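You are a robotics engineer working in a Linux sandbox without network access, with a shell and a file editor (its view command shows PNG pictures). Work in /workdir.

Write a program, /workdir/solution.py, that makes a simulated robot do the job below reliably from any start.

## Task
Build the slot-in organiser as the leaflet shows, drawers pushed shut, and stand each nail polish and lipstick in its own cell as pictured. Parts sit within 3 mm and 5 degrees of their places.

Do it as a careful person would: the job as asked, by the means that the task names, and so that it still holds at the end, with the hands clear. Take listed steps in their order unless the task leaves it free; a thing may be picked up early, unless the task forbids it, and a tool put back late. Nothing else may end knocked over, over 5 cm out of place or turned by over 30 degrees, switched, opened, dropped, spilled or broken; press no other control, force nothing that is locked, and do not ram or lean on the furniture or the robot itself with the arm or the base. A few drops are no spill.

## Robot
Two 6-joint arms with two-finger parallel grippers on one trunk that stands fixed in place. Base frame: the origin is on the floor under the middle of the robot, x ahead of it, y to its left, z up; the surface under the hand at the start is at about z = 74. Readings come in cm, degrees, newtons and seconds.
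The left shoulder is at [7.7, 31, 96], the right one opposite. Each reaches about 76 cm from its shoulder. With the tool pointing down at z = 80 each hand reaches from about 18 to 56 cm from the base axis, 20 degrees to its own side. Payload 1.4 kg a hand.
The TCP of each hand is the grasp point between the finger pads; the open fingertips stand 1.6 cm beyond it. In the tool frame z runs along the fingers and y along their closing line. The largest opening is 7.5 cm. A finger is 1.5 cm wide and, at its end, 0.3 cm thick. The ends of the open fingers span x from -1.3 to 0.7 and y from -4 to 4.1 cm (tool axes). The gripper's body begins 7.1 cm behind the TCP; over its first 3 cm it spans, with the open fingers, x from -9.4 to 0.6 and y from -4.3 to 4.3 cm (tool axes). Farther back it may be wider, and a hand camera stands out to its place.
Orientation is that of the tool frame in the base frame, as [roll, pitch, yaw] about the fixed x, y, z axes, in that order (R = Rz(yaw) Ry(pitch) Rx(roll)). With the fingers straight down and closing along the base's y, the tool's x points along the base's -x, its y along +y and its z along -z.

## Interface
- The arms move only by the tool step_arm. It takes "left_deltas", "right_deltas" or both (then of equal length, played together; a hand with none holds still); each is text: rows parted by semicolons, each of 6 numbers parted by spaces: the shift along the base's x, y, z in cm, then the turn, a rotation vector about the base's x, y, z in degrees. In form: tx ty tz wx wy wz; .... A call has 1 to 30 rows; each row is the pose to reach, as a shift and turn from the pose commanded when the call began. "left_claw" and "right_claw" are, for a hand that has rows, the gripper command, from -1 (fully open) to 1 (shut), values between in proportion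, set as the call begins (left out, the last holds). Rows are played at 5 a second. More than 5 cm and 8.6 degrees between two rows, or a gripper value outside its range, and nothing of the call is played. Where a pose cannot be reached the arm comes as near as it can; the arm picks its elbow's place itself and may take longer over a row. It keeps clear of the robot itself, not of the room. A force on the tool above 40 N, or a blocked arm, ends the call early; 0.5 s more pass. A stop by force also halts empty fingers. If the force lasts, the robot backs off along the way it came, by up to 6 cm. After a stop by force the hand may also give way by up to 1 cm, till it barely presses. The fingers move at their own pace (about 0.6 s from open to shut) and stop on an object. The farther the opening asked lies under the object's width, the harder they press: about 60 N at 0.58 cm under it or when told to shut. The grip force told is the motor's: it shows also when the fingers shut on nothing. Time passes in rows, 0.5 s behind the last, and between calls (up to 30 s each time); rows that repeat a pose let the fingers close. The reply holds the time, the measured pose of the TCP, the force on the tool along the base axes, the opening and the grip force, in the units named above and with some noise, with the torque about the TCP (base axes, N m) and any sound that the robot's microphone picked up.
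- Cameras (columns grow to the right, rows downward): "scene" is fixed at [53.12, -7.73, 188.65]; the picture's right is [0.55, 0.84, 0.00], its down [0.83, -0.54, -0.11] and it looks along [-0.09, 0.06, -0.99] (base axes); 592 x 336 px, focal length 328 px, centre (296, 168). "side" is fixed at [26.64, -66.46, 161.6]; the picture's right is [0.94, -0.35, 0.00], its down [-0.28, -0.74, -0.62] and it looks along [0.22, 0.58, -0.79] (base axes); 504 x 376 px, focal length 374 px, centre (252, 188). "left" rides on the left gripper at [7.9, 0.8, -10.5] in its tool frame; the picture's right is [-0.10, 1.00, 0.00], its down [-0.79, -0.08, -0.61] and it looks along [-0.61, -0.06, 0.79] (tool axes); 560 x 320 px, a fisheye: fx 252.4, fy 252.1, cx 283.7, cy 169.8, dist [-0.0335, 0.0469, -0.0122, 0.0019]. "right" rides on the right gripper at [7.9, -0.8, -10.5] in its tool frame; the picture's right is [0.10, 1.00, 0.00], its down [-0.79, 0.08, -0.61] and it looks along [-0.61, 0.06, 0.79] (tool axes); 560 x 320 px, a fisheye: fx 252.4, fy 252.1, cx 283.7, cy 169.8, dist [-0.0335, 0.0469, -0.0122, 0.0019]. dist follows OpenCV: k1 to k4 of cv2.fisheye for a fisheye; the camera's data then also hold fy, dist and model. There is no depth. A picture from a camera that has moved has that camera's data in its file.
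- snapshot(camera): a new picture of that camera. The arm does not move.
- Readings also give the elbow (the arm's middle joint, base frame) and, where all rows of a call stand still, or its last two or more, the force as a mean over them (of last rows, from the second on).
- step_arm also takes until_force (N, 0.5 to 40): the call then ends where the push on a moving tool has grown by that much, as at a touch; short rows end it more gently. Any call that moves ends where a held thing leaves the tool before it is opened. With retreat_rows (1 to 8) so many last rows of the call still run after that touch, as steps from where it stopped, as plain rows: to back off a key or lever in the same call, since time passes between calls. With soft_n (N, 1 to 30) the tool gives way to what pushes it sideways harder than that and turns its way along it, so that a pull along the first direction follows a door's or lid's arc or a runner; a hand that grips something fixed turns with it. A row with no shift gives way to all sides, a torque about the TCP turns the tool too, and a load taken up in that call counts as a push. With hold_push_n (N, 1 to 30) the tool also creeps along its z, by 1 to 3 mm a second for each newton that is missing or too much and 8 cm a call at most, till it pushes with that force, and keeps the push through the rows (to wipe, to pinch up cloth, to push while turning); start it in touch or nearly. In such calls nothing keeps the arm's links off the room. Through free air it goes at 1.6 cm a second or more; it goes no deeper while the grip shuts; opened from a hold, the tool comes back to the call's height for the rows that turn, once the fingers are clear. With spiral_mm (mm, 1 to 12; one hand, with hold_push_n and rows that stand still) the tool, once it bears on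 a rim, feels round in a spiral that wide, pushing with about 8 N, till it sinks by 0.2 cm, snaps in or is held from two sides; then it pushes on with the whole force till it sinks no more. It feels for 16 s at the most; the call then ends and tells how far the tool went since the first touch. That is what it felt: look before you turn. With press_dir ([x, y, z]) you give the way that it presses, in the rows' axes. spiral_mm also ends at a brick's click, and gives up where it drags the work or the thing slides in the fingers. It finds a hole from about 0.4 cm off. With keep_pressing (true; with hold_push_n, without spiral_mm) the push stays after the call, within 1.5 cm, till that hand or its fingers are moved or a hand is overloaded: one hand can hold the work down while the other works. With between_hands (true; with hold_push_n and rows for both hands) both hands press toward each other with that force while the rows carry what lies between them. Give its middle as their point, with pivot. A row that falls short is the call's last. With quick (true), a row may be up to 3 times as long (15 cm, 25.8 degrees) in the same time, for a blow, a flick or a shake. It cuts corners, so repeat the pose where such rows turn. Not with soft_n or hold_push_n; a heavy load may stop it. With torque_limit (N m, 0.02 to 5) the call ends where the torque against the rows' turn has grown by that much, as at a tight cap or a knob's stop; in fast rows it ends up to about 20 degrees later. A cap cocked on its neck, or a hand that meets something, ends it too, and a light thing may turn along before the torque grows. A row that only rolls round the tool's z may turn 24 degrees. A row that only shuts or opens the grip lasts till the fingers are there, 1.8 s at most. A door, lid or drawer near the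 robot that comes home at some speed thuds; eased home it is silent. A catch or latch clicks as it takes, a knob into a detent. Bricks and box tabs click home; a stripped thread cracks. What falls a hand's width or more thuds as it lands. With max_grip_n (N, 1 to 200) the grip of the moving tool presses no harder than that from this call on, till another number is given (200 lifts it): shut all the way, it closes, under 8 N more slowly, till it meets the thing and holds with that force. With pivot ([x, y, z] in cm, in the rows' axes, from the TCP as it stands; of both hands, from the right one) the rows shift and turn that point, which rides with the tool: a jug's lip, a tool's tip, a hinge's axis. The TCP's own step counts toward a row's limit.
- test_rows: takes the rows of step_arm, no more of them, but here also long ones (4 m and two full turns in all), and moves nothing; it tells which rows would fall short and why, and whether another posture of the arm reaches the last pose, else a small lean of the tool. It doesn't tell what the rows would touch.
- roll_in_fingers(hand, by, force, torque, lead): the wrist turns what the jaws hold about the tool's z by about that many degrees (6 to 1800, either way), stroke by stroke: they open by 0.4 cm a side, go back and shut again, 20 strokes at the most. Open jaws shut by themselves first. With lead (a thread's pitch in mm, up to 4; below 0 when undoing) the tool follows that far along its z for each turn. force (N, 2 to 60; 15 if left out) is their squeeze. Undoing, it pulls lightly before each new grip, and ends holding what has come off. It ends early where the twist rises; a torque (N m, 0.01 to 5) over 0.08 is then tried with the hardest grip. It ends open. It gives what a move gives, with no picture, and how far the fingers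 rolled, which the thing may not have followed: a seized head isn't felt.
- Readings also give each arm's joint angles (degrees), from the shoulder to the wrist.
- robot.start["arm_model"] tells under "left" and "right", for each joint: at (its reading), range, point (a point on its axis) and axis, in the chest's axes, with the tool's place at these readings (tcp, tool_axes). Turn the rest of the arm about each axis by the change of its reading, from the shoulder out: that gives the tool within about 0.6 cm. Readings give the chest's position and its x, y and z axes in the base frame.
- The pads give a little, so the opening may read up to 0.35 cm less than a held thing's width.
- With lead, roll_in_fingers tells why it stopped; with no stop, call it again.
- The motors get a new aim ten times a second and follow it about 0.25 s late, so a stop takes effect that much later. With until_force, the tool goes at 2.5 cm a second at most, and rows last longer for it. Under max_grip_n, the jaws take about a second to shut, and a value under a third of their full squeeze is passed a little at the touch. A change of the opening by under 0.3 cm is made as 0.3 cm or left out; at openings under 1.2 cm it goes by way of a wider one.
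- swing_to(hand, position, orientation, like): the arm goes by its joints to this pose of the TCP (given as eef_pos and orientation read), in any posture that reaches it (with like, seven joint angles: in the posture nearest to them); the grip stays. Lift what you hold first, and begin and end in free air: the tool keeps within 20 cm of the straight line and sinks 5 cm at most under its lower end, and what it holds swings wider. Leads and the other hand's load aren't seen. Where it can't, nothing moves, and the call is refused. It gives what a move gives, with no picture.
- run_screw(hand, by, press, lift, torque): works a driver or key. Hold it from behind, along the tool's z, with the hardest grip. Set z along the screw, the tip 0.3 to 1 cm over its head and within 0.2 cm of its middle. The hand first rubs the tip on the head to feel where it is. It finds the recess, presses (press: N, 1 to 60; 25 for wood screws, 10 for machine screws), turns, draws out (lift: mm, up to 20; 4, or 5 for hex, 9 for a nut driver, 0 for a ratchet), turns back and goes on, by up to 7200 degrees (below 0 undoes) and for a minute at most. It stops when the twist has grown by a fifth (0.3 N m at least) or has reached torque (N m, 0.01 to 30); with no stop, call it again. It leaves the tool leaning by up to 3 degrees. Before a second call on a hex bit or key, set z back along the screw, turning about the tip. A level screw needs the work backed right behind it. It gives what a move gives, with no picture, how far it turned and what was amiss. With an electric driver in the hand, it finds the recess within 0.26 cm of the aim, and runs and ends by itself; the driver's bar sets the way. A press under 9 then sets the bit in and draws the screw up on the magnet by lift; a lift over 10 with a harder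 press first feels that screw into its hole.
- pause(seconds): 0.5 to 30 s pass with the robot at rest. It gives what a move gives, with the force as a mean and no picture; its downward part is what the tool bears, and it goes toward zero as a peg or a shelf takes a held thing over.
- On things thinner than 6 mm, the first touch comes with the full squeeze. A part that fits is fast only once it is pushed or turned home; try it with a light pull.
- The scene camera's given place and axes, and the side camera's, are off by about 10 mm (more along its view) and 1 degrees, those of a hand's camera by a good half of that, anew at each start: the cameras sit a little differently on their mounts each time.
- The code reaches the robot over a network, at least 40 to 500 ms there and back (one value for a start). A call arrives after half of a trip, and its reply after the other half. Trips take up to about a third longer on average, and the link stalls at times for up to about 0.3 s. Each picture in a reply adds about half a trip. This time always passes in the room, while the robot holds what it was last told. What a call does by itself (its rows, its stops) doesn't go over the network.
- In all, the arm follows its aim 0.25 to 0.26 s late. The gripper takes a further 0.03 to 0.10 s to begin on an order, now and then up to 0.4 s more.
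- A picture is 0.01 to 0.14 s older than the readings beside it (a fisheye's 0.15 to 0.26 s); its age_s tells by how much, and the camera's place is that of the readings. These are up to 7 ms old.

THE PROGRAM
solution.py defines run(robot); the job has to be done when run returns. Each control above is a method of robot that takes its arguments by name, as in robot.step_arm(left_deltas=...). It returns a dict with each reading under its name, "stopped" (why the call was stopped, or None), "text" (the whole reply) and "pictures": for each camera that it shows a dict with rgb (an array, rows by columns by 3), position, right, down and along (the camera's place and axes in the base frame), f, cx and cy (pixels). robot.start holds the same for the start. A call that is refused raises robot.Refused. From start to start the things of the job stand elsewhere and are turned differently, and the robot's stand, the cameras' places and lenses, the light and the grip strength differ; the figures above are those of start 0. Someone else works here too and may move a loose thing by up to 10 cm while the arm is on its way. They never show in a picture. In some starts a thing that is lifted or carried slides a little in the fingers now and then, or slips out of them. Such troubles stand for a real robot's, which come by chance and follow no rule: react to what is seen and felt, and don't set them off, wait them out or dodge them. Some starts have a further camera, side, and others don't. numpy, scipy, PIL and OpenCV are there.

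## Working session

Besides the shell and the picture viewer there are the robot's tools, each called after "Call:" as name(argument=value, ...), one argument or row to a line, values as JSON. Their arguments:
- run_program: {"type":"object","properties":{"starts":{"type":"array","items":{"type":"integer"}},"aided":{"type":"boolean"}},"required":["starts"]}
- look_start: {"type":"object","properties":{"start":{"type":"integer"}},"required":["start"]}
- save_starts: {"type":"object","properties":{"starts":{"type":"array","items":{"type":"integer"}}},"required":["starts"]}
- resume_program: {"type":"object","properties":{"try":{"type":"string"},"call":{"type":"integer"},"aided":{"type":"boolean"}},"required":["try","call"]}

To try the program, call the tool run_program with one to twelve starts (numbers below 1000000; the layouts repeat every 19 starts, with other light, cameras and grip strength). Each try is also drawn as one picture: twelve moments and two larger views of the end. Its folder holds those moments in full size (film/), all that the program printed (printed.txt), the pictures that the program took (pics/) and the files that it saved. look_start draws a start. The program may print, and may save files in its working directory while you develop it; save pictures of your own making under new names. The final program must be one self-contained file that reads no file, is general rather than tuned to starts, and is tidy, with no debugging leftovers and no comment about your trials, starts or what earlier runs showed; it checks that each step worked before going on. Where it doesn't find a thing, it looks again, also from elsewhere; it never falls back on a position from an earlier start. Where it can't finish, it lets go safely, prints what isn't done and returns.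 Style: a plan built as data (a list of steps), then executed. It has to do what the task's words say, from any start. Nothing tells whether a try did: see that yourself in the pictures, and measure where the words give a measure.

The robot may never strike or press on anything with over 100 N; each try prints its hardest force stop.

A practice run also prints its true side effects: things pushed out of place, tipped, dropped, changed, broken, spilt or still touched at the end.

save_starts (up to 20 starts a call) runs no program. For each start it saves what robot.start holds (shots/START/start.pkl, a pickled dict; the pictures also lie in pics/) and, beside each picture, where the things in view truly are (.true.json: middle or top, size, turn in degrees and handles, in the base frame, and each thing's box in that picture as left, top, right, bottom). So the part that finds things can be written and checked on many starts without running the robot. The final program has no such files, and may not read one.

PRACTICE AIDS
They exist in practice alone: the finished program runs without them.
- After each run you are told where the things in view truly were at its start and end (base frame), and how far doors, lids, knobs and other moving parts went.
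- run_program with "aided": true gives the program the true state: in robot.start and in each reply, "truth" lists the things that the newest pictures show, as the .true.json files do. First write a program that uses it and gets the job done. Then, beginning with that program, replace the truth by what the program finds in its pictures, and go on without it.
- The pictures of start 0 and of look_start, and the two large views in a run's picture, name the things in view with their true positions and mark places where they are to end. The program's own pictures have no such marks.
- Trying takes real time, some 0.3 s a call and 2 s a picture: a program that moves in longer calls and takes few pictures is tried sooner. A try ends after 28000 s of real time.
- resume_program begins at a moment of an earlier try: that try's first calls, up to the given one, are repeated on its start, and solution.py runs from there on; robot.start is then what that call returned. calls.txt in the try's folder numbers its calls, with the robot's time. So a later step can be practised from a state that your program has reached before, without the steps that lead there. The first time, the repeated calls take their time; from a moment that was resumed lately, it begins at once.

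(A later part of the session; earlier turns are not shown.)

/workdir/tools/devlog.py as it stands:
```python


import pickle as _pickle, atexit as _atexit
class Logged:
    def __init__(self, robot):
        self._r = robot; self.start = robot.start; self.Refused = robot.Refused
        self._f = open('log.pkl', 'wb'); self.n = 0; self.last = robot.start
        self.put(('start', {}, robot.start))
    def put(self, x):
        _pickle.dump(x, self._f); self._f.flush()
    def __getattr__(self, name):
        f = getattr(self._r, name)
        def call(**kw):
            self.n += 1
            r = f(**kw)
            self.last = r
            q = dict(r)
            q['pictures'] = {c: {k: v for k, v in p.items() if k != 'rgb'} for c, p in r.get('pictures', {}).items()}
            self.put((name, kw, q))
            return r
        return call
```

```bash
cd /workdir && sed -n 1,45p runs/060_start176/dev.txt; ls runs/060_start176/pics | head; ls runs/060_start176/film; cat src/65_find*
```

```text
## 0 survey 0
    c2 t3 l n10 at[20.9 42.6 103.1] off[-0.06 0.04 0.04 -0.1 0.0 -0.3] F[0 1 2] w7.50/0
    c3 t8 r n17 at[20.9 -42.5 103.2] off[0.01 -0.01 0.09 -0.1 0.1 -0.1] F[1 -0 0] w7.50/0
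  find rack 1.75 [53.3 26.1 74.0] yaw 90 tilt 0
  find tray 1.71 [53.9 -39.7 74.0] yaw 86 tilt 0
  find deck 1.56 [62.9 -40.3 74.5] yaw 87 tilt 0
  find base 1.94 [54.2 -9.1 74.0] yaw 80 tilt 0
  find first drawer 1.29 [50.5 -45.1 74.5] yaw 9 tilt 0
  find second drawer 1.26 [51.7 -34.4 74.5] yaw -0 tilt 0
  find teal polish None
  find yellow polish 1.46 [42.0 -30.3 74.5] yaw -0 tilt 0
  find blue polish 1.64 [41.1 -49.3 74.5] yaw -0 tilt 0
  find green polish 1.57 [41.6 -36.0 74.5] yaw -0 tilt 0
  find red lipstick 1.91 [39.7 31.7 74.5] yaw -0 tilt 0
  find pink lipstick 1.89 [43.7 37.3 74.5] yaw -0 tilt 0
  find purple lipstick 1.09 [72.1 38.0 74.0] yaw 0 tilt 0
  find orange lipstick 1.92 [40.8 15.7 74.5] yaw 0 tilt 0
    c5 t14 l n15 at[40.9 26.1 95.8] off[0.02 -0.04 0.01 -0.1 -0.1 0.4] F[-0 -0 -0] w7.50/0
  find rack 1.05 [50.8 25.6 74.0] yaw 176 tilt 0
  L6 0.3s l[-0.30 0.11 0.42 0.4 5.2 -1.3] | rac 0.92/48 bacpan 0.95/25 lefsid 1.00/24 rigsid 1.00/22 londiv 0.98/17 lefdiv 0.99/17 rigdiv 1.00/17 middiv 1.00/25
  L6 0.4s l[-0.01 -0.39 -0.18 1.9 0.4 0.4] | rac 0.53/73 bacpan 0.02/72 lefsid 0.00/56 rigsid 0.26/17 londiv 0.04/29 lefdiv 0.00/23 rigdiv 0.00/10 middiv 0.01/15
  L6w 0.5s l[-0.22 -0.86 -0.67 1.8 1.5 0.5] | rac 0.55/74 bacpan 0.02/66 lefsid 0.00/54 rigsid 0.26/18 londiv 0.03/30 lefdiv 0.00/22 rigdiv 0.02/10 middiv 0.06/15
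  find teal polish None
    c7 t20 r n16 at[49.7 -37.8 93.2] off[-0.06 0.14 -0.16 0.2 -0.2 0.0] F[-1 1 1] w7.50/0
  find deck 1.22 [62.2 -39.1 74.5] yaw 84 tilt 0
  L8 0.1s r[-0.00 -0.19 0.01 1.2 2.3 -1.1] | dec 0.91/164
  L8 0.1s r[-0.21 0.08 -0.05 1.1 2.2 -1.1] | dec 0.92/164
  facing deck 85 0.00
  facing deck -95 0.34
  find teal polish 1.35 [35.7 -29.3 74.0] yaw 0 tilt 0
    c9 t26 r n14 at[43.3 -12.4 92.8] off[0.01 0.18 0.06 0.3 -0.0 0.0] F[0 0 1] w7.50/0
  find base 1.84 [52.4 -8.4 74.0] yaw 80 tilt 0
  L10 0.1s r[0.07 -0.24 -0.02 0.2 0.4 -0.1] | bas 0.90/249
  L10 0.1s r[-0.03 -0.02 -0.12 0.2 0.4 -0.1] | bas 0.90/249
  facing base 80 0.32
  facing base -100 -0.14
    c11 t31 r n15 at[42.2 -41.4 92.0] off[0.03 0.10 -0.03 0.2 -0.1 0.2] F[-0 0 -0] w7.50/0
  find first drawer 1.83 [49.1 -45.0 74.5] yaw 7 tilt 0
  L12 0.1s r[-0.09 0.01 -0.13 0.1 -0.1 -0.4] | firdra 0.98/50
  L12 0.1s r[-0.00 -0.03 -0.11 0.1 0.0 -0.0] | firdra 0.98/50
  facing first drawer 7 0.80
  facing first drawer 97 0.00
  facing first drawer -173 0.00
  facing first drawer -83 -0.20
    c13 t34 r n9 at[43.8 -36.2 92.2] off[-0.12 0.01 -0.09 0.1 0.2 -0.0] F[-0 0 1] w7.50/0
000_left.json
000_left.png
000_right.json
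000_right.png
000_scene.json
000_scene.png
000_side.json
000_side.png
001_left.json
001_left.png
00_0s.png
01_31s.png
02_104s.png
03_156s.png
04_222s.png
05_347s.png
06_483s.png
07_743s.png
08_872s.png
09_1022s.png
10_1268s.png
11_1417s.png


# ----------------------------------------------------------------------------------------------
# Finding things in a whole picture
# ----------------------------------------------------------------------------------------------

WORK_AREA, REACH = box(20, 85, -80, 70, 0, 0)[:, :2], 75.0
TABLE_COLOUR = np.array([138.0, 150.0, 147.0], np.float32)


def table_tint(picture):
    """How the table's colour in a picture differs from its true one; nothing if little of the table shows."""
    spots = apply(inv(picture.T), list(itertools.product(range(38, 80), range(-70, 70), [TABLE])))
    pixels = picture.project(spots)
    colours = picture.colours(pixels[picture.inside(pixels) & (spots[:, 2] > 1)])
    colours = colours[(colours.max(1) > 80) & (colours[:, 0] < 1.15 * colours[:, 1])]
    if len(colours) < 500:
        return []
    usual = np.median(colours, 0)
    for _ in range(6):
        ratio = np.log((colours + 1) / (usual + 1))
        level = ratio.mean(1)
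        weight = np.exp(-((ratio - level[:, None]) ** 2).sum(1) / 0.06**2 - (level / 0.35) ** 2) + 1e-9
        usual = weight @ colours / weight.sum()
    return [(usual / TABLE_COLOUR).astype(np.float32)]


def disc(radius):
    return cv2.getStructuringElement(cv2.MORPH_ELLIPSE, (2 * radius + 1,) * 2)


def without_notches(image):
    """An image in which each patch is filled to its convex outline, as a bottle is where its cap hides it."""
    for outline in cv2.findContours(np.uint8(image > 0.5), cv2.RETR_EXTERNAL, cv2.CHAIN_APPROX_SIMPLE)[0]:
        cv2.fillConvexPoly(image, cv2.convexHull(outline), 1.0)
    return image


@functools.lru_cache
def samples(shape, grown):
    """Points on the convex surface round a shape, each with the normals on both its sides and its size: on the faces
    if the shape is not grown, else on its edges."""
    middle, rows = shape.skin.mean(0), []
    skin = middle + (shape.skin - middle) * (1 + 2 * grown / np.ptp(shape.skin, axis=0))
    hull = ConvexHull(skin)
    for index, (triangle, normal) in enumerate(zip(skin[hull.simplices], hull.equations[:, :3])):
        area = np.linalg.norm(np.cross(*np.diff(triangle, axis=0))) / 2
        count = round(100 * area / hull.area + 0.4)
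        for k in range(0 if grown else count):
            depth, across = math.sqrt((k + 0.5) / count), 0.618 * (k + index) % 1
            point = np.array([1 - depth, depth * across, depth * (1 - across)]) @ triangle
            rows.append(np.r_[point, normal, -normal, area / count])
        for corner, neighbour in enumerate(hull.neighbors[index] if grown else ()):
            a, b = np.delete(triangle, corner, 0)
            count, other = math.ceil(math.dist(a, b) / 1.5), hull.equations[neighbour, :3]
            if neighbour > index and normal @ other < 0.999:
                rows += [np.r_[a + (k + 0.5) / count * (b - a), normal, other, math.dist(a, b) / count] for k in range(count)]
    return np.split(np.float32(rows), (3, 6, 9), axis=1)


class Search:
    """One picture taken from a known place, and the parts of it that are hidden or already accounted for."""

    def __init__(self, world, picture, T):
        self.world, self.picture, self.T, self.back = world, picture, T, inv(T)
        self.view = Body(picture, Node(T))
        self.pixels = np.stack(np.meshgrid(*map(np.arange, picture.size)), -1)
        ground = self.ground(self.pixels, TABLE + 2)[..., :2]
        self.area = picture.inside(self.pixels, 1) & ((ground > WORK_AREA[0]) & (ground < WORK_AREA[1])).all(-1)
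        self.screens = [Body(Gripper(arm.opening), Node(arm.T)) for arm in world.arms]
        self.hidden = ~picture.inside(self.pixels, 1)
        self.taken, self.owned, self.pale = np.zeros((3, *self.area.shape), bool)
        for arm, screen in zip(world.arms, self.screens):
            for lump in screen.what.lumps:
                self.hidden |= self.mask(apply(arm.T, lump.points), 2)
            for ball in arm.balls(arm.T, arm.opening):
                if ball[3] > 2 and np.linalg.norm(ball[:3] - T[:3, 3]) > 18:
                    self.hidden |= self.mask(ball[:3] + 0.75 * ball[3] * corners(box(-1, 1, -1, 1, -1, 1)))

    def ground(self, pixels, height):
        """Where the rays of pixels meet a level plane."""
        rays = self.picture.rays(pixels) @ self.T[:3, :3].T
        return self.T[:3, 3] + rays * (height - self.T[2, 3]) / np.minimum(rays[..., 2:], -0.05)

    def over_table(self, mask):
        """Those pixels of a mask that look at the table, within the arms' reach and beside the fixtures."""
        points = self.ground(self.pixels[mask], TABLE + 1)
        near = cdist(points, [arm.foot for arm in self.world.arms]).min(1) < REACH
        free = [gaps_to_boxes(np.c_[points, 0 * near], each.T, each.shape.boxes) > 0 for each in self.world.fixtures]
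        return self.pixels[mask][np.all([self.world.on_table(points) > -2, near, *free], 0)]

    def figure(self, points):
        """The outline, in pixels, of the convex body round points of the room."""
        P = apply(self.back, points)
        if self.picture.fisheye:
            P = ((P[:, None] + P) / 2).reshape(-1, 3)
        P = P[P[:, 2] > 0.5]
        return cv2.convexHull(self.picture.project(P).astype(np.float32))[:, 0] if len(P) > 2 else None

    def mask(self, points, wider=0):
        mask, figure = np.zeros(self.area.shape, np.uint8), self.figure(points)
        if figure is not None:
            cv2.fillConvexPoly(mask, np.rint(np.clip(figure, -3000, 3000)).astype(np.int32), 1)
        return cv2.dilate(mask, disc(wider)) > 0

    def claim(self, thing):
        """Marks the pixels that a known thing may cover as taken, and those that have its colour too as owned. A fixture
        owns every pale patch that reaches into its middle."""
        points = thing.shape.skin if isinstance(thing.shape, Round) else corners(thing.shape.hull)
        if thing in self.world.fixtures:
            points = (thing.shape.skin - thing.middle) * (0.8, 0.8, 0.6) + thing.middle
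            points = points[ConvexHull(points).vertices]
        mask = self.mask(apply(thing.T, points), 1)
        self.owned[mask] |= likeness(thing.shape.material, self.picture.rgb[mask]) > 0.2
        if thing in self.world.fixtures:
            patches, _ = ndimage.label(likeness("white", self.picture.rgb) > 0.5)
            self.pale |= cv2.dilate(np.uint8(np.isin(patches, patches[mask]) & (patches > 0)), disc(2)) > 0
        self.taken |= mask

    def from_above(self, image, height):
        """An image of the picture laid out on a level plane: one cell for each centimetre of x and y."""
        spots = np.stack(np.meshgrid(np.arange(100), np.arange(200) - 100, [height], indexing="ij"), -1)[:, :, 0]
        P = apply(self.back, spots)
        pixels = self.picture.project(P)
        shown = self.picture.inside(pixels, 1) & (P[..., 2] > 1)
        return np.uint8(shown & (self.picture.colours(pixels, np.float32(image * ~self.hidden)) > 0.5))

    def table(self):
        """The cells of the table that show bare."""
        bare = cv2.morphologyEx(self.from_above(likeness("table", self.picture.rgb), TABLE), cv2.MORPH_OPEN, disc(1))
        patches, count = ndimage.label(bare)
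        large = 1 + np.flatnonzero(ndimage.sum(bare, patches, range(1, count + 1)) > 150)
        return np.argwhere(np.isin(patches, large)) - (0, 100)

    def fixtures(self):
        """Boxes round the large pale things on the table."""
        rgb = self.picture.rgb
        pale = (rgb.max(-1) > 100) & (likeness("table", rgb) < 0.3) & (likeness("wood", rgb) < 0.6) & ~self.taken
        cells = self.from_above(pale & (likeness("rose", rgb) < 0.5), TABLE + 3)
        cells *= self.world.on_table(np.moveaxis(np.indices(cells.shape), 0, -1) - (0, 100)) > 2
        cells = cv2.morphologyEx(cv2.morphologyEx(cells, cv2.MORPH_OPEN, disc(1)), cv2.MORPH_CLOSE, disc(2))
        found = []
        for outline in cv2.findContours(cells, cv2.RETR_EXTERNAL, cv2.CHAIN_APPROX_SIMPLE)[0]:
            if np.prod(cv2.minAreaRect(outline)[1]) > 480:
                filled = np.argwhere(cv2.fillConvexPoly(np.zeros_like(cells), cv2.convexHull(outline), 1)) - (0, 100)
                strips = [filled[filled[:, 0] // 3 == row] for row in np.unique(filled[:, 0] // 3)]
                boxes = [np.c_[[strip.min(0) - 0.5, strip.max(0) + 0.5], [0, 11]] for strip in strips]
                found.append(Thing("fixture", Solid("white", boxes, spacing=9)))
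                found[-1].put(None, shift(z=TABLE), np.zeros(6))
        return found

    def colouring(self, thing):
        """How much each pixel that is not accounted for looks like a thing, and which pixels are accounted for."""
        like = likeness(thing.shape.material, self.picture.rgb)
        unknown = self.hidden | self.taken & (self.owned | (like < 0.5) | (not thing.upset))
        if thing.upset and thing.name in POLISHES:
            like = without_notches(np.float32(like * ~unknown))
        if thing.shape.material == "white":
            unknown |= self.pale | (self.world.on_table(self.ground(self.pixels, TABLE)) < -3)
        return np.float32(like * ~unknown), unknown

    def covered(self, shape, grown, poses, image):
        """For many poses, the sum of an image over the figure of a shape, or along its outline if the shape is grown."""
        seen, (points, first, second, sizes) = np.float32(self.back @ poses), samples(shape, grown)
        sights = points - np.einsum("nji,nj->ni", seen[:, :3, :3], -seen[:, :3, 3])[:, None]
        first, second = (np.einsum("nkj,kj->nk", sights, normals) for normals in (first, second))
        weights = first * second < 0 if grown else np.maximum(second, 0) / np.linalg.norm(sights, axis=-1)
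        pixels = self.picture.project(sights @ seen[:, :3, :3].swapaxes(1, 2))
        return (weights * self.picture.colours(pixels, image)) @ sizes[:, 0]

    def filling(self, thing, T):
        """How well the figure of a thing at a pose fills a patch of its colour, and how much of the figure shows."""
        (like, unknown), points = self.colouring(thing), apply(T, thing.shape.skin)
        figure = self.mask(points)
        inside, ring = figure & ~unknown, self.mask(points, 7) & ~self.mask(points, 2) & ~unknown
        return like[inside].sum() / (inside.sum() + 1) - like[ring].sum() / (ring.sum() + 1), inside.sum() / (figure.sum() + 1)

    def guesses(self, thing):
        """Upright poses at which the thing's figure fills a patch of its colour, the best first, with their merits."""
        like, unknown = self.colouring(thing)
        seeds = like
        if thing.shape.material == "dark":
            like = np.float32((1 - likeness("table", self.picture.rgb)) * ~unknown)
        inner = np.where(unknown, np.float32(0.4), like)
        patches, _ = ndimage.label(ndimage.binary_dilation((seeds > 0.5) & self.area))
        found = []
        for index, place in enumerate(ndimage.find_objects(patches), 1):
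            patch = self.pixels[place][(patches[place] == index) & (seeds[place] > 0.5)]
            found += self._laid(thing, patch, inner, like)
        return sorted(found, key=lambda guess: -guess[0])

    def _laid(self, thing, patch, inner, like):
        middle = thing.shape.skin.mean(0)
        centre = self.ground(patch.mean(0), TABLE + middle[2])
        rim = max(2, round(0.8 * self.picture.f[0] / np.linalg.norm(centre - self.T[:3, 3])))
        found = []
        for yaw in [0] if isinstance(thing.shape, Round) else range(0, 90 if thing.shape is DRAWER else 180, 10):
            T = flat(*centre, yaw) @ pose(-middle)
            figure = self.figure(apply(T, thing.shape.skin))
            if figure is None or not 0.15 < len(patch) / (cv2.contourArea(figure) + 1) < 8:
                continue
            corner = np.floor(figure.min(0)).astype(int) - rim
            size = np.ceil(figure.max(0)).astype(int) + rim + 1 - corner
            stencil = np.zeros(size[::-1], np.uint8)
            cv2.fillConvexPoly(stencil, np.rint((figure - corner) * 16).astype(np.int32), 1, shift=4)
            ring = cv2.dilate(stencil, disc(rim)) - stencil
            play = np.abs(np.ptp(patch, axis=0) - np.ptp(figure, axis=0)).astype(int) // 2 + 2 * rim + size // 6
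            merit = 0
            for image, kernel, sign in ((inner, cv2.erode(stencil, np.ones((2, 2))), 1), (like, ring, -1)):
                window = cv2.warpAffine(image, np.c_[np.eye(2), play - corner], tuple((size + 2 * play).tolist()))
                merit += sign * cv2.matchTemplate(window, np.float32(kernel / max(1, kernel.sum())), cv2.TM_CCORR)
            _, best, _, at = cv2.minMaxLoc(merit)
            found.append((best, pose(self.ground(patch.mean(0) + at - play, centre[2]) - centre) @ T))
        return found

    def fitted(self, thing, T, others=()):
        """A pose drawn onto the edges in this picture and in those of other searches, and the share of its edges
        that they bear out."""
        node, fit, free = Node(T), Fit(), thing.upset
        screens = [Body(other.shape, Node(other.T)) for other in self.world.near(T[:3, 3]) if other is not thing and free]
        fit.tie(node, None, T, ALOFT / 1.5 if free else [0.6, 0.6, 0.02, 0.1, 0.1, 5], pose(thing.middle, T[:3, :3].T))
        for search in (self, *others):
            view = Body(search.picture, Node(search.T))
            fit.see(view, [Body(thing.shape, node)], search.screens + screens)
            if search is not self:
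                fit.tie(view.node, None, search.T, [0.15, 0.15, 0.15, 0.3, 0.3, 0.3])
        fit.sweep(8 + 4 * free, 600 if free else 300).refine()
        return node.T, fit.support()[0]

    def find(self, thing, near=None, within=1e3):
        """The best pose for a thing with its merit (2 at best), or None."""
        if thing.upset:
            return Hunt(thing, [self], near, within).best()
        tried, found = [], []
        for merit, T in self.guesses(thing):
            if merit < 0.3 or len(tried) > 3:
                break
            middle = apply(T, thing.middle)
            close = near is None or np.linalg.norm(middle[:2] - near[:2]) < within
            if close and all(max(apart(T, U) / np.array([2, 25])) > 1 for U in tried):
                tried.append(T)
                rise = (self.world.floor(middle) - TABLE) * (thing.shape.material != "dark")
                T, support = self.fitted(thing, pose((middle - self.T[:3, 3]) * rise / (middle[2] - self.T[2, 3])) @ T)
                found.append((merit + support, T))
        return max(found, key=lambda each: each[0], default=None)

    def share(self, material, thing):
        """Where the pixels of a material lie that show on a tray, in the tray's axes."""
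        shown = self.mask(apply(thing.T, thing.shape.skin)) & ~self.hidden & (likeness(material, self.picture.rgb) > 0.5)
        return apply(inv(thing.T), self.ground(self.pixels[shown], TABLE + 3))

    def sample(self, thing, T, points):
        """The colours at points of a thing that stands at T, or None if they are mostly out of sight. A knob cannot
        be told from what stands behind it."""
        P = apply(self.back @ T, points)
        pixels = self.picture.project(P)
        shown = self.picture.inside(pixels) & (P[:, 2] > 1) & ~thing.shape.hides(apply(inv(T), self.T[:3, 3]), points)
        shown &= self.picture.colours(pixels, np.float32(self.hidden | self.taken & (thing.shape is DRAWER))) < 0.1
        for other in self.world.near(T[:3, 3]) + self.world.carried():
            if other is not thing:
                shown &= ~other.shape.hides(apply(inv(other.T), self.T[:3, 3]), apply(inv(other.T) @ T, points))
        return self.picture.colours(pixels[shown]) if shown.mean() > 0.3 else None

    def slotted(self, thing, T):
        """How plainly each slot of a flat part at T stands out from the face on both its sides."""
        face = math.copysign(thing.shape.hull[1, 1] + 0.02, apply(inv(T), self.T[:3, 3])[1])
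        for (x0, _, z0), (x1, _, z1) in thing.shape.cuts:
            lines = [self.sample(thing, T, np.linspace((x, face, z0 + 0.4), (x, face, z1 - 0.4), 8))
                     for x in (x0 + x1) / 2 + np.linspace(-0.9, 0.9, 13)]
            if all(line is not None for line in lines):
                colours = np.array([line.mean(0) for line in lines])
                steps = [np.abs(colours[4:9] - beside).sum(1) for beside in (colours[:5], colours[8:])]
                yield np.minimum(*steps).max() / colours.max(0).sum()

    def facing(self, thing, T):
        """How well the picture agrees that a thing faces as it does at T, by its slots, knob, label, groove, cap or
        band; 0 if these are out of sight."""
        along = np.linspace(-1, 1, 20)[:, None] * (1, 0, 0)
        if thing.name in POLISHES:
            cap = self.sample(thing, T, 0.75 * unit(apply(inv(T), self.T[:3, 3]) * (1, 1, 0)) + (6.3 + along[:, :1]) * UP)
            return 0.0 if cap is None else min(0.0, likeness("dark", cap).mean() - 0.6)
        if thing.name in RAILS:
            return np.mean([2 * mark - 0.12 for mark in self.slotted(thing, T)] or 0.0)
        if isinstance(thing.shape, Round):
            side = 1.12 * unit(apply(inv(T), self.T[:3, 3]) * (1, 1, 0))
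            mark, plain = (side + (z + 0.7 * along[:, :1]) * UP for z in (BAND, thing.shape.hull[1, 2] - BAND))
        elif thing.shape is DRAWER:
            mark, plain = 0.4 * along + (0, -4.5, 2.92), 0.5 * along + 2.2 * np.sign(along) + (0, -4.5, 2.92)
        elif thing.shape is DECK:
            mark, plain = 2.6 * along + (0, -4.72, 2.3), 1.5 * along + 5.5 * np.sign(along) + (0, -4.72, 2.3)
        else:
            mark, plain = (8 * along + (0, y, BASE_TOP + 0.02) for y in (GROOVE_Y, GROOVE_Y + 1.2))
        mark, plain = self.sample(thing, T, mark), self.sample(thing, T, plain)
        if mark is None or plain is None:
            return 0.0
        if isinstance(thing.shape, Round):
            return (np.ptp(mark, axis=0).sum() - np.ptp(plain, axis=0).sum()) / plain.mean(0).sum()
        if thing.shape is DRAWER:
            gold = likeness("wood", mark).mean() - likeness("wood", plain).mean()
            return 0.0 if 0.08 < gold < 0.5 else gold - 0.2
        return 0.85 - np.median(mark[:, 0]) / np.median(plain[:, 0])


class Hunt:
    """The search for a thing that may lie in any way, in some pictures: for the poses at which its figure covers most
    of what has its colour, and little else."""

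    def __init__(self, thing, searches, near=None, within=1e3):
        self.thing, self.searches, self.near, self.within = thing, searches, near, within
        self.middle, self.size = thing.shape.skin.mean(0), np.ptp(thing.shape.skin, axis=0)
        self.images = [(like, ~unknown - like) for like, unknown in (search.colouring(thing) for search in searches)]
        self.random = np.random.default_rng(len(searches))

    def _lowest(self, poses):
        return (self.thing.shape.skin @ poses[:, 2, :3].T).min(0) + poses[:, 2, 3]

    def _strewn(self, search, pixels, count):
        """Poses at random under some pixels, half of them with a face down."""
        angles = self.random.uniform(0, 360, (count, 3))
        angles[:, 1] = self.random.normal(0, 15, count)
        angles[::2, :2] = np.round(angles[::2, :2] / 90) * 90
        poses = np.tile(np.eye(4), (count, 1, 1))
        poses[:, :3, :3] = Rotation.from_euler("xyz", angles, degrees=True).as_matrix()
        poses[:, :3, 3] = -poses[:, :3, :3] @ self.middle
        heights = TABLE + self.random.exponential(1.0, count) - self._lowest(poses)
        poses[:, :3, 3] += search.ground(self.random.choice(pixels, count), heights[:, None])
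        return poses

    def _jittered(self, poses, blur, count):
        jitter = blur * self.random.normal(size=(count, 6)) * (self.random.random((count, 6)) < 0.6)
        steps, levers = np.tile(np.eye(4), (count, 1, 1)), np.sqrt(self.size @ self.size - self.size**2) / 2
        steps[:, :3, :3] = Rotation.from_rotvec(jitter[:, 3:] / levers).as_matrix()
        steps[:, :3, 3] = self.middle - steps[:, :3, :3] @ self.middle + 0.7 * jitter[:, :3]
        return np.vstack([poses, poses[np.arange(count) % len(poses)] @ steps])

    def merits(self, poses, strict=1.0):
        """How well the figure at each pose fits; the stricter, the more its outline counts."""
        shape, total = self.thing.shape, 0
        for search, (like, unlike) in zip(self.searches, self.images):
            total += search.covered(shape, 0, poses, like - (0.3 + strict) * unlike) / np.sort(self.size)[1:].prod()
            for grown, image in ((-0.15, unlike), (0.45, like)) if strict > 0.3 else ():
                total -= 0.6 * strict * search.covered(shape, grown, poses, image) / self.size.sum()
        height = self._lowest(poses) - TABLE
        middles = poses[:, :2, :3] @ self.middle + poses[:, :2, 3]
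        far = 0 if self.near is None else np.linalg.norm(middles - self.near[:2], axis=1)
        return total / len(self.searches) - ramp(height, 0, -2) - 0.2 * ramp(height, 1.3, 9) - ramp(far / self.within, 0.5, 2)

    def _leaders(self, poses, strict, count):
        """The best poses that differ from each other."""
        R, marks, chosen = poses[:, :3, :3], self.merits(poses, strict), []
        bulk = ((R * self.size**2) @ R.swapaxes(1, 2)).reshape(-1, 9) / (4 * self.size.max())
        traits = np.c_[R @ self.middle + poses[:, :3, 3], bulk]
        while len(chosen) < count and np.isfinite(marks).any():
            chosen.append(np.argmax(marks))
            marks[np.linalg.norm(traits - traits[chosen[-1]], axis=1) < 1.2] = -np.inf
        return poses[chosen]

    def candidates(self):
        seeds = [(search, search.over_table(like > 0.5)) for search, (like, _) in zip(self.searches, self.images)]
        seeds = [(search, pixels) for search, pixels in seeds if len(pixels)]
        if not seeds:
            return []
        crowd = np.vstack([self._strewn(search, pixels, 5000 // len(seeds)) for search, pixels in seeds])
        for blur, count in zip(np.geomspace(1.5, 0.12, 12), (40, 30, 24, 18, 14, 10, 8, 6, 5, 5, 4, 4)):
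            crowd = self._jittered(self._leaders(crowd, min(1.0, 0.4 / blur), count), blur, 1000)
        return self._leaders(crowd, 1.0, 4)

    def judged(self, T):
        """The merit (2 at best) of a pose after it has been drawn onto the edges, and that pose."""
        last = self.searches[-1]
        T, support = last.fitted(self.thing, T, self.searches[:-1])
        fills, shown = np.transpose([search.filling(self.thing, T) for search in self.searches])
        merit = support + fills @ shown / max(shown.sum(), 0.7) - last.world.implausible(self.thing, T)
        facing = [search.facing(self.thing, T) for search in self.searches if self.thing.name in POLISHES]
        return merit + np.mean(facing or 0), T

    def best(self, *earlier):
        """The best of the poses found and some earlier ones, with its merit, or None."""
        poses = list(self.candidates())
        if self.thing.name in POLISHES + DRAWERS:
            poses += [T @ about(self.middle, (180, 0, 0)) for T in poses]
        found = [self.judged(T) for T in poses + list(earlier)]
        return max(found, key=lambda each: each[0] + self.merits(each[1][None])[0], default=None)
```

```bash
cd /workdir && python3 -c "
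from PIL import Image
im=Image.open('runs/060_start176/pics/000_scene.png').convert('RGB')
im.resize((im.width*2,im.height*2),Image.LANCZOS).save('v/s176.png')
"; grep -h "  find .* \(lipstick\|polish\) " runs/05[3589]_*/dev.txt runs/060_*/dev.txt | awk '{print $4}' | grep -v None | sort -n | awk '{a[int($1*10)]++} END{for(k in a) print k/10, a[k]}' | sort -n
```

```text
0.4 1
0.5 1
0.7 1
0.8 1
0.9 3
1 1
1.1 5
1.2 3
1.3 13
1.4 30
1.5 59
1.6 118
1.7 100
1.8 82
1.9 71
```

View /workdir/v/s176.png

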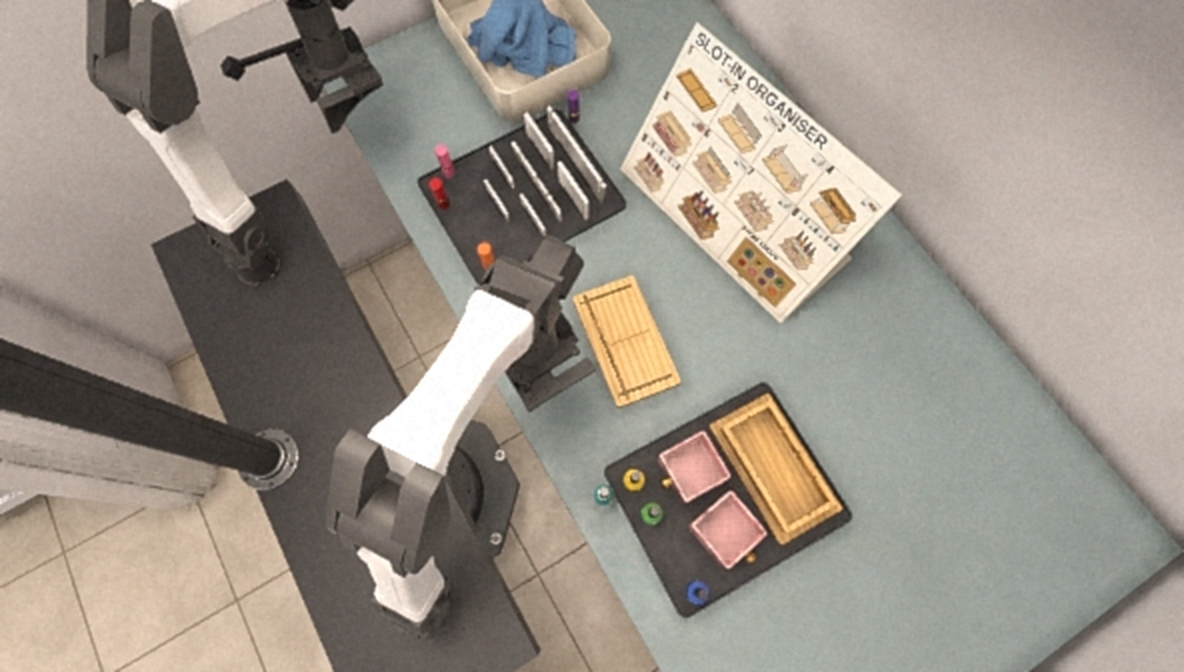

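```bash
cd /workdir && for d in $(ls -d runs/0[4-6]*_start*); do n=${d##*start}; n=${n%%_*}; if [ $((n % 19)) -eq 5 ]; then echo $d; grep -h "find purple" $d/dev.txt | head -3; grep -h -A12 "fit_in purple" $d/dev.txt | head -14 | cut -c1-200; fi; done 2>/dev/null | head -120
```

```text
runs/044_start81
  find purple lipstick 1.86 [70.9 39.5 74.0] yaw 0 tilt 0
runs/045_start81
## 23 fit_in purple lipstick 0
  SEIZE left ways 1 cost 6.8 [0.3 0.0 5.6] tool tilt 60
    c667 t1486 l n30 at[65.4 32.7 85.4] off[0.06 0.00 0.14 0.1 -0.2 -0.1] F[0 -0 2] w3.41/0
    c668 t1487 l n3 at[65.4 32.6 85.4] off[0.06 -0.03 0.16 0.1 -0.2 -0.1] F[1 0 1] w3.41/0
  L669 0.1s l[0.01 -0.17 0.22 1.7 -0.4 -2.5] | purlip 0.69/64 rac 0.00/13
     truth purlip err[30.88 31.01 -7.20] yaw -0.0/168 tilt 0.0/0
  L669w 0.2s l[0.93 -0.48 1.29 2.7 -0.4 -2.1] | purlip 0.89/67 rac 0.17/30
     truth purlip err[31.45 30.92 -7.20] yaw 0.0/168 tilt 0.0/0
    c670 t1490 l n5 at[65.3 34.0 83.9] off[-0.08 -0.05 -0.08 0.1 0.2 -0.1] F[-1 0 -0] w3.41/0
  L671 0.1s l[0.00 -0.01 -0.04 0.2 -0.1 0.1] | purlip 0.90/73 rac 0.44/46
     truth purlip err[31.46 30.92 -7.20] yaw 0.0/168 tilt 0.0/0
    c672 t1493 l n10 at[67.4 35.6 82.6] off[0.03 -0.07 0.10 0.1 0.1 -0.2] F[-1 -0 1] w3.41/0
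    c673 t1495 l n4 at[67.4 35.6 82.5] off[0.05 -0.06 0.08 0.1 0.4 -0.1] F[-1 0 0] w2.14/58
--
runs/046_start100
  find purple lipstick 1.79 [70.6 34.8 74.0] yaw 0 tilt 0
## 23 fit_in purple lipstick 0
  SEIZE left ways 0 cost 11.1 [0.0 0.0 5.2] tool tilt 40
    c648 t1215 l n30 at[65.1 32.5 87.6] off[-0.08 -0.15 0.12 0.1 0.4 0.0] F[-2 -0 -1] w3.41/0
    c649 t1216 l n3 at[65.1 32.5 87.6] off[-0.08 -0.15 0.13 0.1 0.4 -0.1] F[-2 0 1] w3.41/0
  L650 0.1s l[0.43 -0.43 0.93 1.9 -2.2 -1.4] | purlip 0.92/71 rac 0.32/16
    c651 t1218 l n2 at[65.1 32.5 87.6] off[-0.05 -0.10 0.15 0.1 0.2 -0.1] F[-0 -1 0] w4.00/0
    c652 t1220 l n9 at[66.2 34.9 85.2] off[0.07 -0.09 0.12 0.1 -0.4 -0.3] F[-2 -0 -1] w4.00/0
  L653 0.1s l[-0.00 -0.03 0.01 0.2 -0.5 0.2] | purlip 0.92/86 rac 0.69/33
    c654 t1223 l n11 at[68.2 36.4 82.2] off[-0.06 0.09 0.02 0.3 -0.3 0.3] F[-2 -0 -0] w4.00/0
    c655 t1225 l n4 at[68.3 36.3 82.2] off[-0.03 0.06 0.01 0.1 -0.3 -0.1] F[-1 0 1] w2.15/58
    c656 t1227 l n8 at[68.2 36.4 83.6] off[-0.06 0.03 -0.40 -0.1 0.3 -0.0] F[-0 0 -1] w2.15/58
    c657 t1233 r n27 at[20.9 -42.5 103.1] off[0.01 0.06 0.03 -0.2 -0.4 0.1] F[1 -0 1] w7.45/0
    c658 t1240 l n26 at[36.4 -5.2 97.5] off[0.00 0.13 -0.11 0.0 0.2 0.2] F[0 0 -1] w2.15/58
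runs/050_start119
  find purple lipstick 1.84 [69.0 36.3 74.0] yaw -0 tilt 0
## 24 fit_in purple lipstick 0
  SEIZE left ways 0 cost 8.6 [0.0 0.0 5.2] tool tilt 40
    c648 t1208 r n18 at[20.8 -42.5 103.1] off[-0.13 0.05 -0.01 -0.1 -0.1 0.2] F[-0 -0 -1] w7.41/0
    c649 t1215 l n30 at[64.2 35.1 87.6] off[-0.19 0.05 0.14 0.1 -0.2 0.1] F[0 0 1] w3.42/0
  L650 0.1s l[0.52 -0.11 1.09 2.2 -1.2 -0.7] | purlip 0.93/72 rac 0.79/35
    c651 t1216 l n2 at[64.1 35.1 87.5] off[-0.23 0.07 0.05 0.2 -0.0 0.4] F[-0 0 0] w4.01/0
    c652 t1218 l n6 at[65.7 35.9 85.3] off[-0.13 0.05 0.04 -0.1 -0.5 0.2] F[-1 0 0] w4.01/0
  L653 0.1s l[0.00 -0.02 0.07 0.1 -0.6 -0.2] | purlip 0.92/84 rac 0.74/36
    c654 t1221 l n11 at[68.0 36.5 82.5] off[-0.06 0.04 0.14 -0.0 -0.1 0.0] F[-2 1 0] w4.01/0
    c655 t1222 l n4 at[68.0 36.5 82.5] off[-0.06 0.04 0.12 0.0 -0.1 0.1] F[-2 0 -0] w2.14/58
    c656 t1224 l n8 at[68.0 36.6 84.0] off[-0.02 0.03 -0.24 0.1 0.0 -0.1] F[-2 -0 -2] w2.12/58
    c657 t1231 l n28 at[36.7 -4.0 97.7] off[0.09 0.11 0.06 -0.2 0.0 0.1] F[1 0 -1] w2.12/58
    c658 t1237 r n28 at[35.5 -22.7 109.5] off[-0.07 -0.14 0.06 -0.0 0.0 -0.1] F[0 -1 1] w7.41/0
runs/058_start138
  find purple lipstick 1.87 [70.6 38.0 74.0] yaw 0 tilt 0
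## 24 fit_in purple lipstick 0
  SEIZE left ways 0 cost 14.1 [0.0 0.0 5.2] tool tilt 40
    c673 t1340 l n30 at[65.7 33.0 87.5] off[0.04 -0.04 0.17 0.0 -0.2 -0.1] F[4 -1 0] w3.38/0
    c674 t1341 l n2 at[65.7 33.1 87.5] off[0.03 0.12 0.14 0.0 -0.0 0.0] F[0 -0 0] w3.38/0
  L675 0.1s l[0.51 -0.34 0.93 2.0 -1.5 -0.9] | purlip 0.85/74 rac 0.52/31
    c676 t1343 l n2 at[65.6 33.1 87.4] off[-0.04 0.13 0.03 -0.1 0.1 0.1] F[-2 1 0] w3.99/0
    c677 t1345 l n9 at[66.4 35.2 85.1] off[0.01 0.03 0.13 0.4 0.2 -0.1] F[-1 -0 0] w3.99/0
  L678 0.1s l[-0.04 -0.04 0.08 0.1 -0.3 -0.1] | purlip 0.83/85 rac 0.58/39
    c679 t1348 l n11 at[68.5 36.4 82.1] off[0.02 0.05 0.03 0.3 -0.1 0.1] F[-2 -1 0] w3.99/0
    c680 t1350 l n4 at[68.5 36.4 82.2] off[0.04 0.04 0.04 0.3 -0.1 0.1] F[-1 0 0] w2.14/58
    c681 t1352 l n8 at[68.4 36.4 83.7] off[-0.12 0.04 -0.30 0.2 0.5 0.1] F[-0 -0 -0] w2.14/58
    c682 t1358 l n25 at[38.1 -3.2 97.5] off[-0.05 -0.02 -0.07 -0.0 -0.1 0.1] F[1 -0 0] w2.14/58
    c683 t1360 r n9 at[30.1 -12.5 107.6] off[-0.00 0.07 -0.18 -0.1 0.0 -0.0] F[-0 0 -1] w7.48/0
--
runs/060_start176
  find purple lipstick 1.09 [72.1 38.0 74.0] yaw 0 tilt 0
## 24 fit_in purple lipstick 0
FAILED no free place for the purple lipstick
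== f24_0 call 619 cpu 92
## 24 fit_in purple lipstick 1
  L620 0.0s r[0.00 0.00 0.00 0.0 0.0 0.0] | 
  L620w 0.0s r[0.00 0.00 0.00 0.0 0.0 0.0] | 
  L621 0.2s l[-0.03 -0.00 -0.00 -0.0 0.2 -0.0] | pinlip 0.58/55 yelpol 0.88/49 redlip 0.61/54 blupol 0.82/55 teapol 0.86/40 lefdiv 0.98/51
FAILED no free place for the purple lipstick
== f24_1 call 621 cpu 95
## 24 fit_in purple lipstick 2
  L622 0.0s r[0.00 0.00 0.00 0.0 0.0 0.0] | 
  L622w 0.0s r[0.00 0.00 0.00 0.0 0.0 0.0] | 
  L623 0.2s l[-0.03 0.01 0.00 0.1 0.2 0.0] | pinlip 0.61/55 yelpol 0.93/49 redlip 0.67/53 blupol 0.85/54 teapol 0.86/45 lefdiv 0.98/51
FAILED no free place for the purple lipstick
```

```bash
cd /workdir && cat src/70_grasp* && cat tools/st.py && ls runs/060_start176/state_*
```

```text
# ----------------------------------------------------------------------------------------------
# Ways to hold each kind of part
# ----------------------------------------------------------------------------------------------


def grasp(at, yaw=0.0, lean=0.0, slant=0.0):
    """The tool's pose with the fingertips at a pose. At yaw 0 the fingers close along y; they lean in the plane
    of their pads and slant out of it."""
    return at @ turn(z=yaw) @ turn(x=slant) @ turn(y=lean) @ DOWN @ shift(z=-TIP)


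def spot(point, facing=(0, 0, 0), cost=0.0):
    """A place for the fingertips, with its cost: the hand comes down along its z and closes along its y."""
    return pose(point, rot(facing)), cost


class Grasps:
    """The grasps of one kind of part at some spots; turns are those that leave the part alike. Fingers that slant turn
    the part as they shut, which may press its far edge down by no more than the dip. Grounded fingertips stand on
    their spot with their lowest corner."""

    def __init__(self, shape, spots, width, opening, slant=0, turns=(0,), ease=1.0, dip=np.inf, grounded=False, apart=5):
        self.width, self.opening = width, opening
        bulk, fingers = (hand_balls(opening)[(hand_balls(opening)[:, 3] > 1) == big] for big in (True, False))
        rows = [(at @ shift(z=0.65 * grounded * abs(math.sin(lean * RAD))), flip, lean, cost + (lean / 18) ** 2)
                for at, cost in spots for flip in (0, 180)[:1 + (len(turns) < 3)] for lean in range(-40, 41, apart)]
        rows = [row for row in rows if gaps_to_boxes(moved(grasp(*row[:3]), bulk), np.eye(4), shape.boxes).min() > 0.6]
        slants = np.linspace(-slant, slant, 9 if slant else 1)
        self.spots, self.costs = np.array([row[0] for row in rows]), np.array([row[3] for row in rows])
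        self.held = np.array([grasp(*row[:3]) for row in rows])
        self.taken = np.array([[grasp(*row[:3], angle) for angle in slants] for row in rows])
        gaps = [[gaps_to_boxes(moved(T, fingers), np.eye(4), shape.boxes).min() for T in row] for row in self.taken]
        dips = np.array([[-apply(T @ inv(held), corners(shape.hull))[:, 2].min() for T in row]
                         for held, row in zip(self.held, self.taken)])
        self.slant_costs = np.where(dips > dip, np.inf, (slants / 7) ** 2 / ease + 6 * ramp(np.array(gaps), 0.1, -0.4))
        self.turns = np.array([turn(z=angle) for angle in turns])


def along_top(xs, z):
    return [spot((x, 0, z), cost=0.15 * abs(x)) for x in xs]


def flat_rescues(shape, xs, turns=(0,)):
    """A flat part is pinched across its height from either face, or by its faces from below or at an end."""
    length, thick, height = np.ptp(shape.hull, axis=0)
    edges = [spot((x, side * deep, height / 2), (90 * side, 0, 0), cost + 0.2 * (length / 2 - abs(x)))
             for x in xs for side in (-1, 1) for deep, cost in ((thick / 2, 1), (thick / 2 + 0.7, 0))]
    faces = [spot((x, 0, 1.1), (0, 180, 0)) for x in xs]
    faces += [spot((side * (length / 2 - 0.9), 0, height / 2), (0, 90 * side, 0)) for side in (-1, 1)]
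    return [Grasps(shape, edges, height, min(OPEN, height + 1.6), 0, turns, grounded=True, apart=8),
            Grasps(shape, faces, thick, thick + 1.6, 12, turns, apart=10)]


def round_rescue(shape, heights, width, beyond):
    """A bottle is pinched from the side, with the fingertips a little beyond its axis."""
    spots = [spot((-side * beyond, 0, z), (0, 90 * side, 0)) for z in heights for side in (-1, 1)]
    return Grasps(shape, spots, width, width + 1.1, 0, range(0, 360, 10), grounded=True, apart=10)


# The base is held by the lip outside a groove, with one finger in that groove.
LIPS = [spot((x, 5.04, GROOVE_FLOOR), cost=0.1 * abs(x)) for x in (-6, 0, 6)]
LIPS += [spot((x, y, GROOVE_FLOOR), (0, 0, 90), 0.6) for x in (-10.24, 10.24) for y in (-2.5, 1)]
BOTH_WAYS, ALL_ROUND = (0, 180), range(0, 360, 15)
GRASPS = {
    BACK: Grasps(BACK, along_top((-6, -3, 0, 3, 6), 4.0), 0.6, 3.0, 12, BOTH_WAYS),
    SIDE: Grasps(SIDE, along_top((-2.5, 0, 1.2), 4.0), 0.6, 3.0, 12),
    LONG: Grasps(LONG, along_top((-6.5, -2.2, 2.2, 6.5), 1.8), 0.4, 2.5, 12, BOTH_WAYS),
    SHORT: Grasps(SHORT, along_top((-2.1, 2.1), 1.9), 0.4, 2.5, 12, BOTH_WAYS),
    DECK: Grasps(DECK, [spot((x, -4.3, 1.7), cost=0.4 * abs(x)) for x in (-2.2, 0, 2.2)], 0.8, 3.2, 36, ease=6, dip=1.7),
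    DRAWER: Grasps(DRAWER, [spot((0, -3.17, 3.15))], 0.3, 2.8, 24, ease=3, dip=1.7),
    BASE: Grasps(BASE, LIPS, 1.6, 2.4, 8, grounded=True),
    RACK: Grasps(RACK, [spot((0, RAILS["middle divider"][2], TRAY_FLOOR))], 1.4, 2.5, 16),
    **{SHAPES[name]: Grasps(SHAPES[name], along_top([0], 5.8), 1.48, 3.6, 0, ALL_ROUND) for name in POLISHES},
    **{SHAPES[name]: Grasps(SHAPES[name], along_top([0], 5.2), 2.2, 4.0, 0, ALL_ROUND) for name in LIPSTICKS}}

# Further grasps for parts that have fallen; they do not serve at the part's place.
RESCUES = {
    BACK: flat_rescues(BACK, (-7.5, -4, 0, 4, 7.5), BOTH_WAYS), SIDE: flat_rescues(SIDE, (-3.8, 2.2)),
    LONG: flat_rescues(LONG, (-7.5, -2.2, 2.2, 7.5), BOTH_WAYS), SHORT: flat_rescues(SHORT, (-3.2, 3.2), BOTH_WAYS),
    DECK: [], DRAWER: [],
    **{SHAPES[name]: [round_rescue(SHAPES[name], [1.8], 3.06, 0.6), round_rescue(SHAPES[name], [6.4], 1.48, 0.6)]
       for name in POLISHES},
    **{SHAPES[name]: [round_rescue(SHAPES[name], [1.4, 5.6], 2.2, 0.6)] for name in LIPSTICKS}}

# How far a planned pose keeps from the limits of reach: if there is a choice, as a rule, and at a pinch.
AMPLE, SPARE, BARELY = 2.2, 0.7, 0.1

# A way to carry a part: the arm, the grasp, and the part's turn and the slant as it is taken and its turn as it is set.
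Hold = collections.namedtuple("Hold", "cost arm ways index take slant give")


def strain(arm, poses, lift=0.0, margin=SPARE):
    """How much it costs an arm to be at true poses, and above them by a lift; infinite where it cannot."""
    slack = np.minimum(arm.slack(poses), arm.slack(shift(z=lift) @ poses)) if lift else arm.slack(poses)
    lowest = (poses[..., 2, :3] @ BULK[:, :3].T - BULK[:, 3]).min(-1) + poses[..., 2, 3]
    return np.where((slack > margin) & (lowest > TABLE), 2.0 / np.maximum(slack - margin + SPARE, SPARE) ** 2, np.inf)


def taking(arm, ways, T, margin=SPARE):
    """The costs of taking a part that stands at one pose or many, by turn, grasp and slant."""
    poses = T[..., None, None, None, :, :] @ (ways.turns[:, None, None] @ ways.taken)
    return 2 * strain(arm, poses, 2, min(margin, 2.0)) + ways.slant_costs


def giving(arm, ways, frames, courses, margin=SPARE):
    """The costs of bringing a part along the easiest of some courses (lists of offsets from one frame or many), by
    turn and grasp."""
    frames, held = frames[..., None, None, :, :], ways.turns[:, None] @ ways.held
    costs = [np.max([strain(arm, frames @ (at @ held), 0, margin) for at in course], 0) for course in courses]
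    return 4 * np.min(costs, 0)


def shyness(thing, grips):
    """A cost for grips that are like those with which a thing was missed."""
    return sum(5 * ramp(np.einsum("...ij,ij->...", grips[..., :3, :3], grip[:3, :3]), 2.85, 3) for grip in thing.missed)


def crowding(world, costs, poses, opening, but):
    """Adds to finite costs for a hand that comes close to other things; infinite where it touches them."""
    costs, finite = costs.copy(), np.isfinite(costs)
    if finite.any():
        balls = hand_balls(opening)
        fingers, bulk = (world.room(poses[finite], balls[(balls[:, 3] > 1.5) == big], but) for big in (False, True))
        gap = np.minimum(fingers, bulk)
        costs[finite] += np.where(gap > 0.1, 0.8 / np.maximum(gap, 0.1) + 5 * ramp(bulk, 1.8, 0), np.inf)
    return costs


def cheapest(arm, ways, take, give):
    """The hold with the least sum of the costs of taking and giving."""
    total = take.min((0, 2)) + give.min(0) + ways.costs
    index = np.argmin(total)
    turned, slant = np.unravel_index(np.argmin(take[:, index]), take[:, index].shape)
    return Hold(total[index], arm, ways, index, ways.turns[turned], slant, ways.turns[np.argmin(give[:, index])])


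def few_cheapest(arm, ways, take, give, count):
    """So many holds that are unlike each other."""
    for _ in range(count):
        hold = cheapest(arm, ways, take, give)
        take[:, max(0, hold.index - 2):hold.index + 3] = np.inf
        yield hold


def ranked(holds):
    return sorted((hold for hold in holds if np.isfinite(hold.cost)), key=lambda hold: hold.cost)


def choose(world, thing, frame, courses, but=(), margin=SPARE):
    """The best way to carry a thing from where it stands along a course in a frame, or None."""
    ways, holds, but = GRASPS[thing.shape], [], [thing, *but]
    grips = ways.turns[:, None, None] @ ways.taken
    for arm in world.arms:
        take = taking(arm, ways, thing.T, margin) + shyness(thing, grips)
        give = giving(arm, ways, frame, courses, margin)
        rough = take.min((0, 2)) + give.min(0) + ways.costs
        idle = np.argsort(rough)[min(40, np.isfinite(rough).sum()):]
        take[:, idle], give[:, idle] = np.inf, np.inf
        for back in (0, 4):
            take = crowding(world, take, thing.T @ grips @ shift(z=-back), ways.opening, but)
        for at in (courses[0][0], courses[0][-1]):
            give = crowding(world, give, frame @ at @ ways.turns[:, None] @ ways.held, ways.width + 1.2, but)
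        holds.append(cheapest(arm, ways, take, give))
    return next(iter(ranked(holds)), None)


def rescues(world, thing, T, but=()):
    """Ways to take up a thing that lies at a pose, the best first. The fingertips may end on what it lies on."""
    holds = []
    for arm, ways in itertools.product(world.arms, [GRASPS[thing.shape]] + RESCUES[thing.shape]):
        grips = ways.turns[:, None, None] @ ways.taken
        take = taking(arm, ways, T, 2 * BARELY) + shyness(thing, grips) + 4 * (1 + (T @ grips)[..., 2, 2])
        for back in (0.35, 3, 6):
            take = crowding(world, take, T @ grips @ shift(z=-back), ways.opening, [thing, *but])
        holds += few_cheapest(arm, ways, take, np.zeros((1, len(ways.costs))), 5)
    return ranked(holds)
"""helpers to load a dumped state"""
import sys,os,glob
sys.path.insert(0,'/workdir/tools'); os.makedirs('/tmp/st',exist_ok=True); os.chdir('/tmp/st')
for _f in sorted(glob.glob('/workdir/src/*.py'))+['/workdir/tools/devlog.py','/workdir/tools/devkit.py']: exec(compile(open(_f).read(),_f,'exec'))
class Rb: n=0; last={}
def state(run,tag): return undump(Rb(),open('/workdir/runs/'+run+'/state_%s.txt'%tag).read().split('\n')[1])
from rl import load,picfiles,getpic
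def pics(run,*ns):
    D='/workdir/runs/'+run; L=load(D); F=picfiles(D,L); out={}
    for n in ns: out[L[n][1]['camera']]=Picture(getpic(D,L,n,F))
    return out
def relook(w,run,ns,things):
    P=pics(run,*ns); d={}
    for cam,p in P.items():
        a=getattr(w,cam); p.balance(np.median(w.tints[cam],0)); a.read=p.T@inv(a.given_mount); d[a]=p
    return Sight(w,d,things)
def show(s): print(' '.join('%s%s'%(a.name[0],f(offset(a.T,s.nodes[a].T))) for a in s.views),'|',' '.join('%s %.2f/%d'%(short(x.name),*s.alone[x]) for x in s.things if s.alone[x][1]>3))
runs/060_start176/state_1.txt
runs/060_start176/state_10.txt
runs/060_start176/state_11.txt
runs/060_start176/state_12.txt
runs/060_start176/state_13.txt
runs/060_start176/state_14.txt
runs/060_start176/state_15.txt
runs/060_start176/state_16.txt
runs/060_start176/state_17.txt
runs/060_start176/state_18.txt
runs/060_start176/state_19.txt
runs/060_start176/state_2.txt
runs/060_start176/state_20.txt
runs/060_start176/state_21.txt
runs/060_start176/state_22.txt
runs/060_start176/state_23.txt
runs/060_start176/state_24.txt
runs/060_start176/state_26.txt
runs/060_start176/state_27.txt
runs/060_start176/state_3.txt
runs/060_start176/state_4.txt
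runs/060_start176/state_5.txt
runs/060_start176/state_6.txt
runs/060_start176/state_7.txt
runs/060_start176/state_8.txt
runs/060_start176/state_9.txt
runs/060_start176/state_end.txt
runs/060_start176/state_f24_0.txt
runs/060_start176/state_f24_1.txt
runs/060_start176/state_f24_2.txt
runs/060_start176/state_f24_3.txt
runs/060_start176/state_f24_4.txt
runs/060_start176/state_f24_5.txt
runs/060_start176/state_f24_6.txt
runs/060_start176/state_f24_7.txt
runs/060_start176/state_f25_0.txt
runs/060_start176/state_f26_0.txt
```

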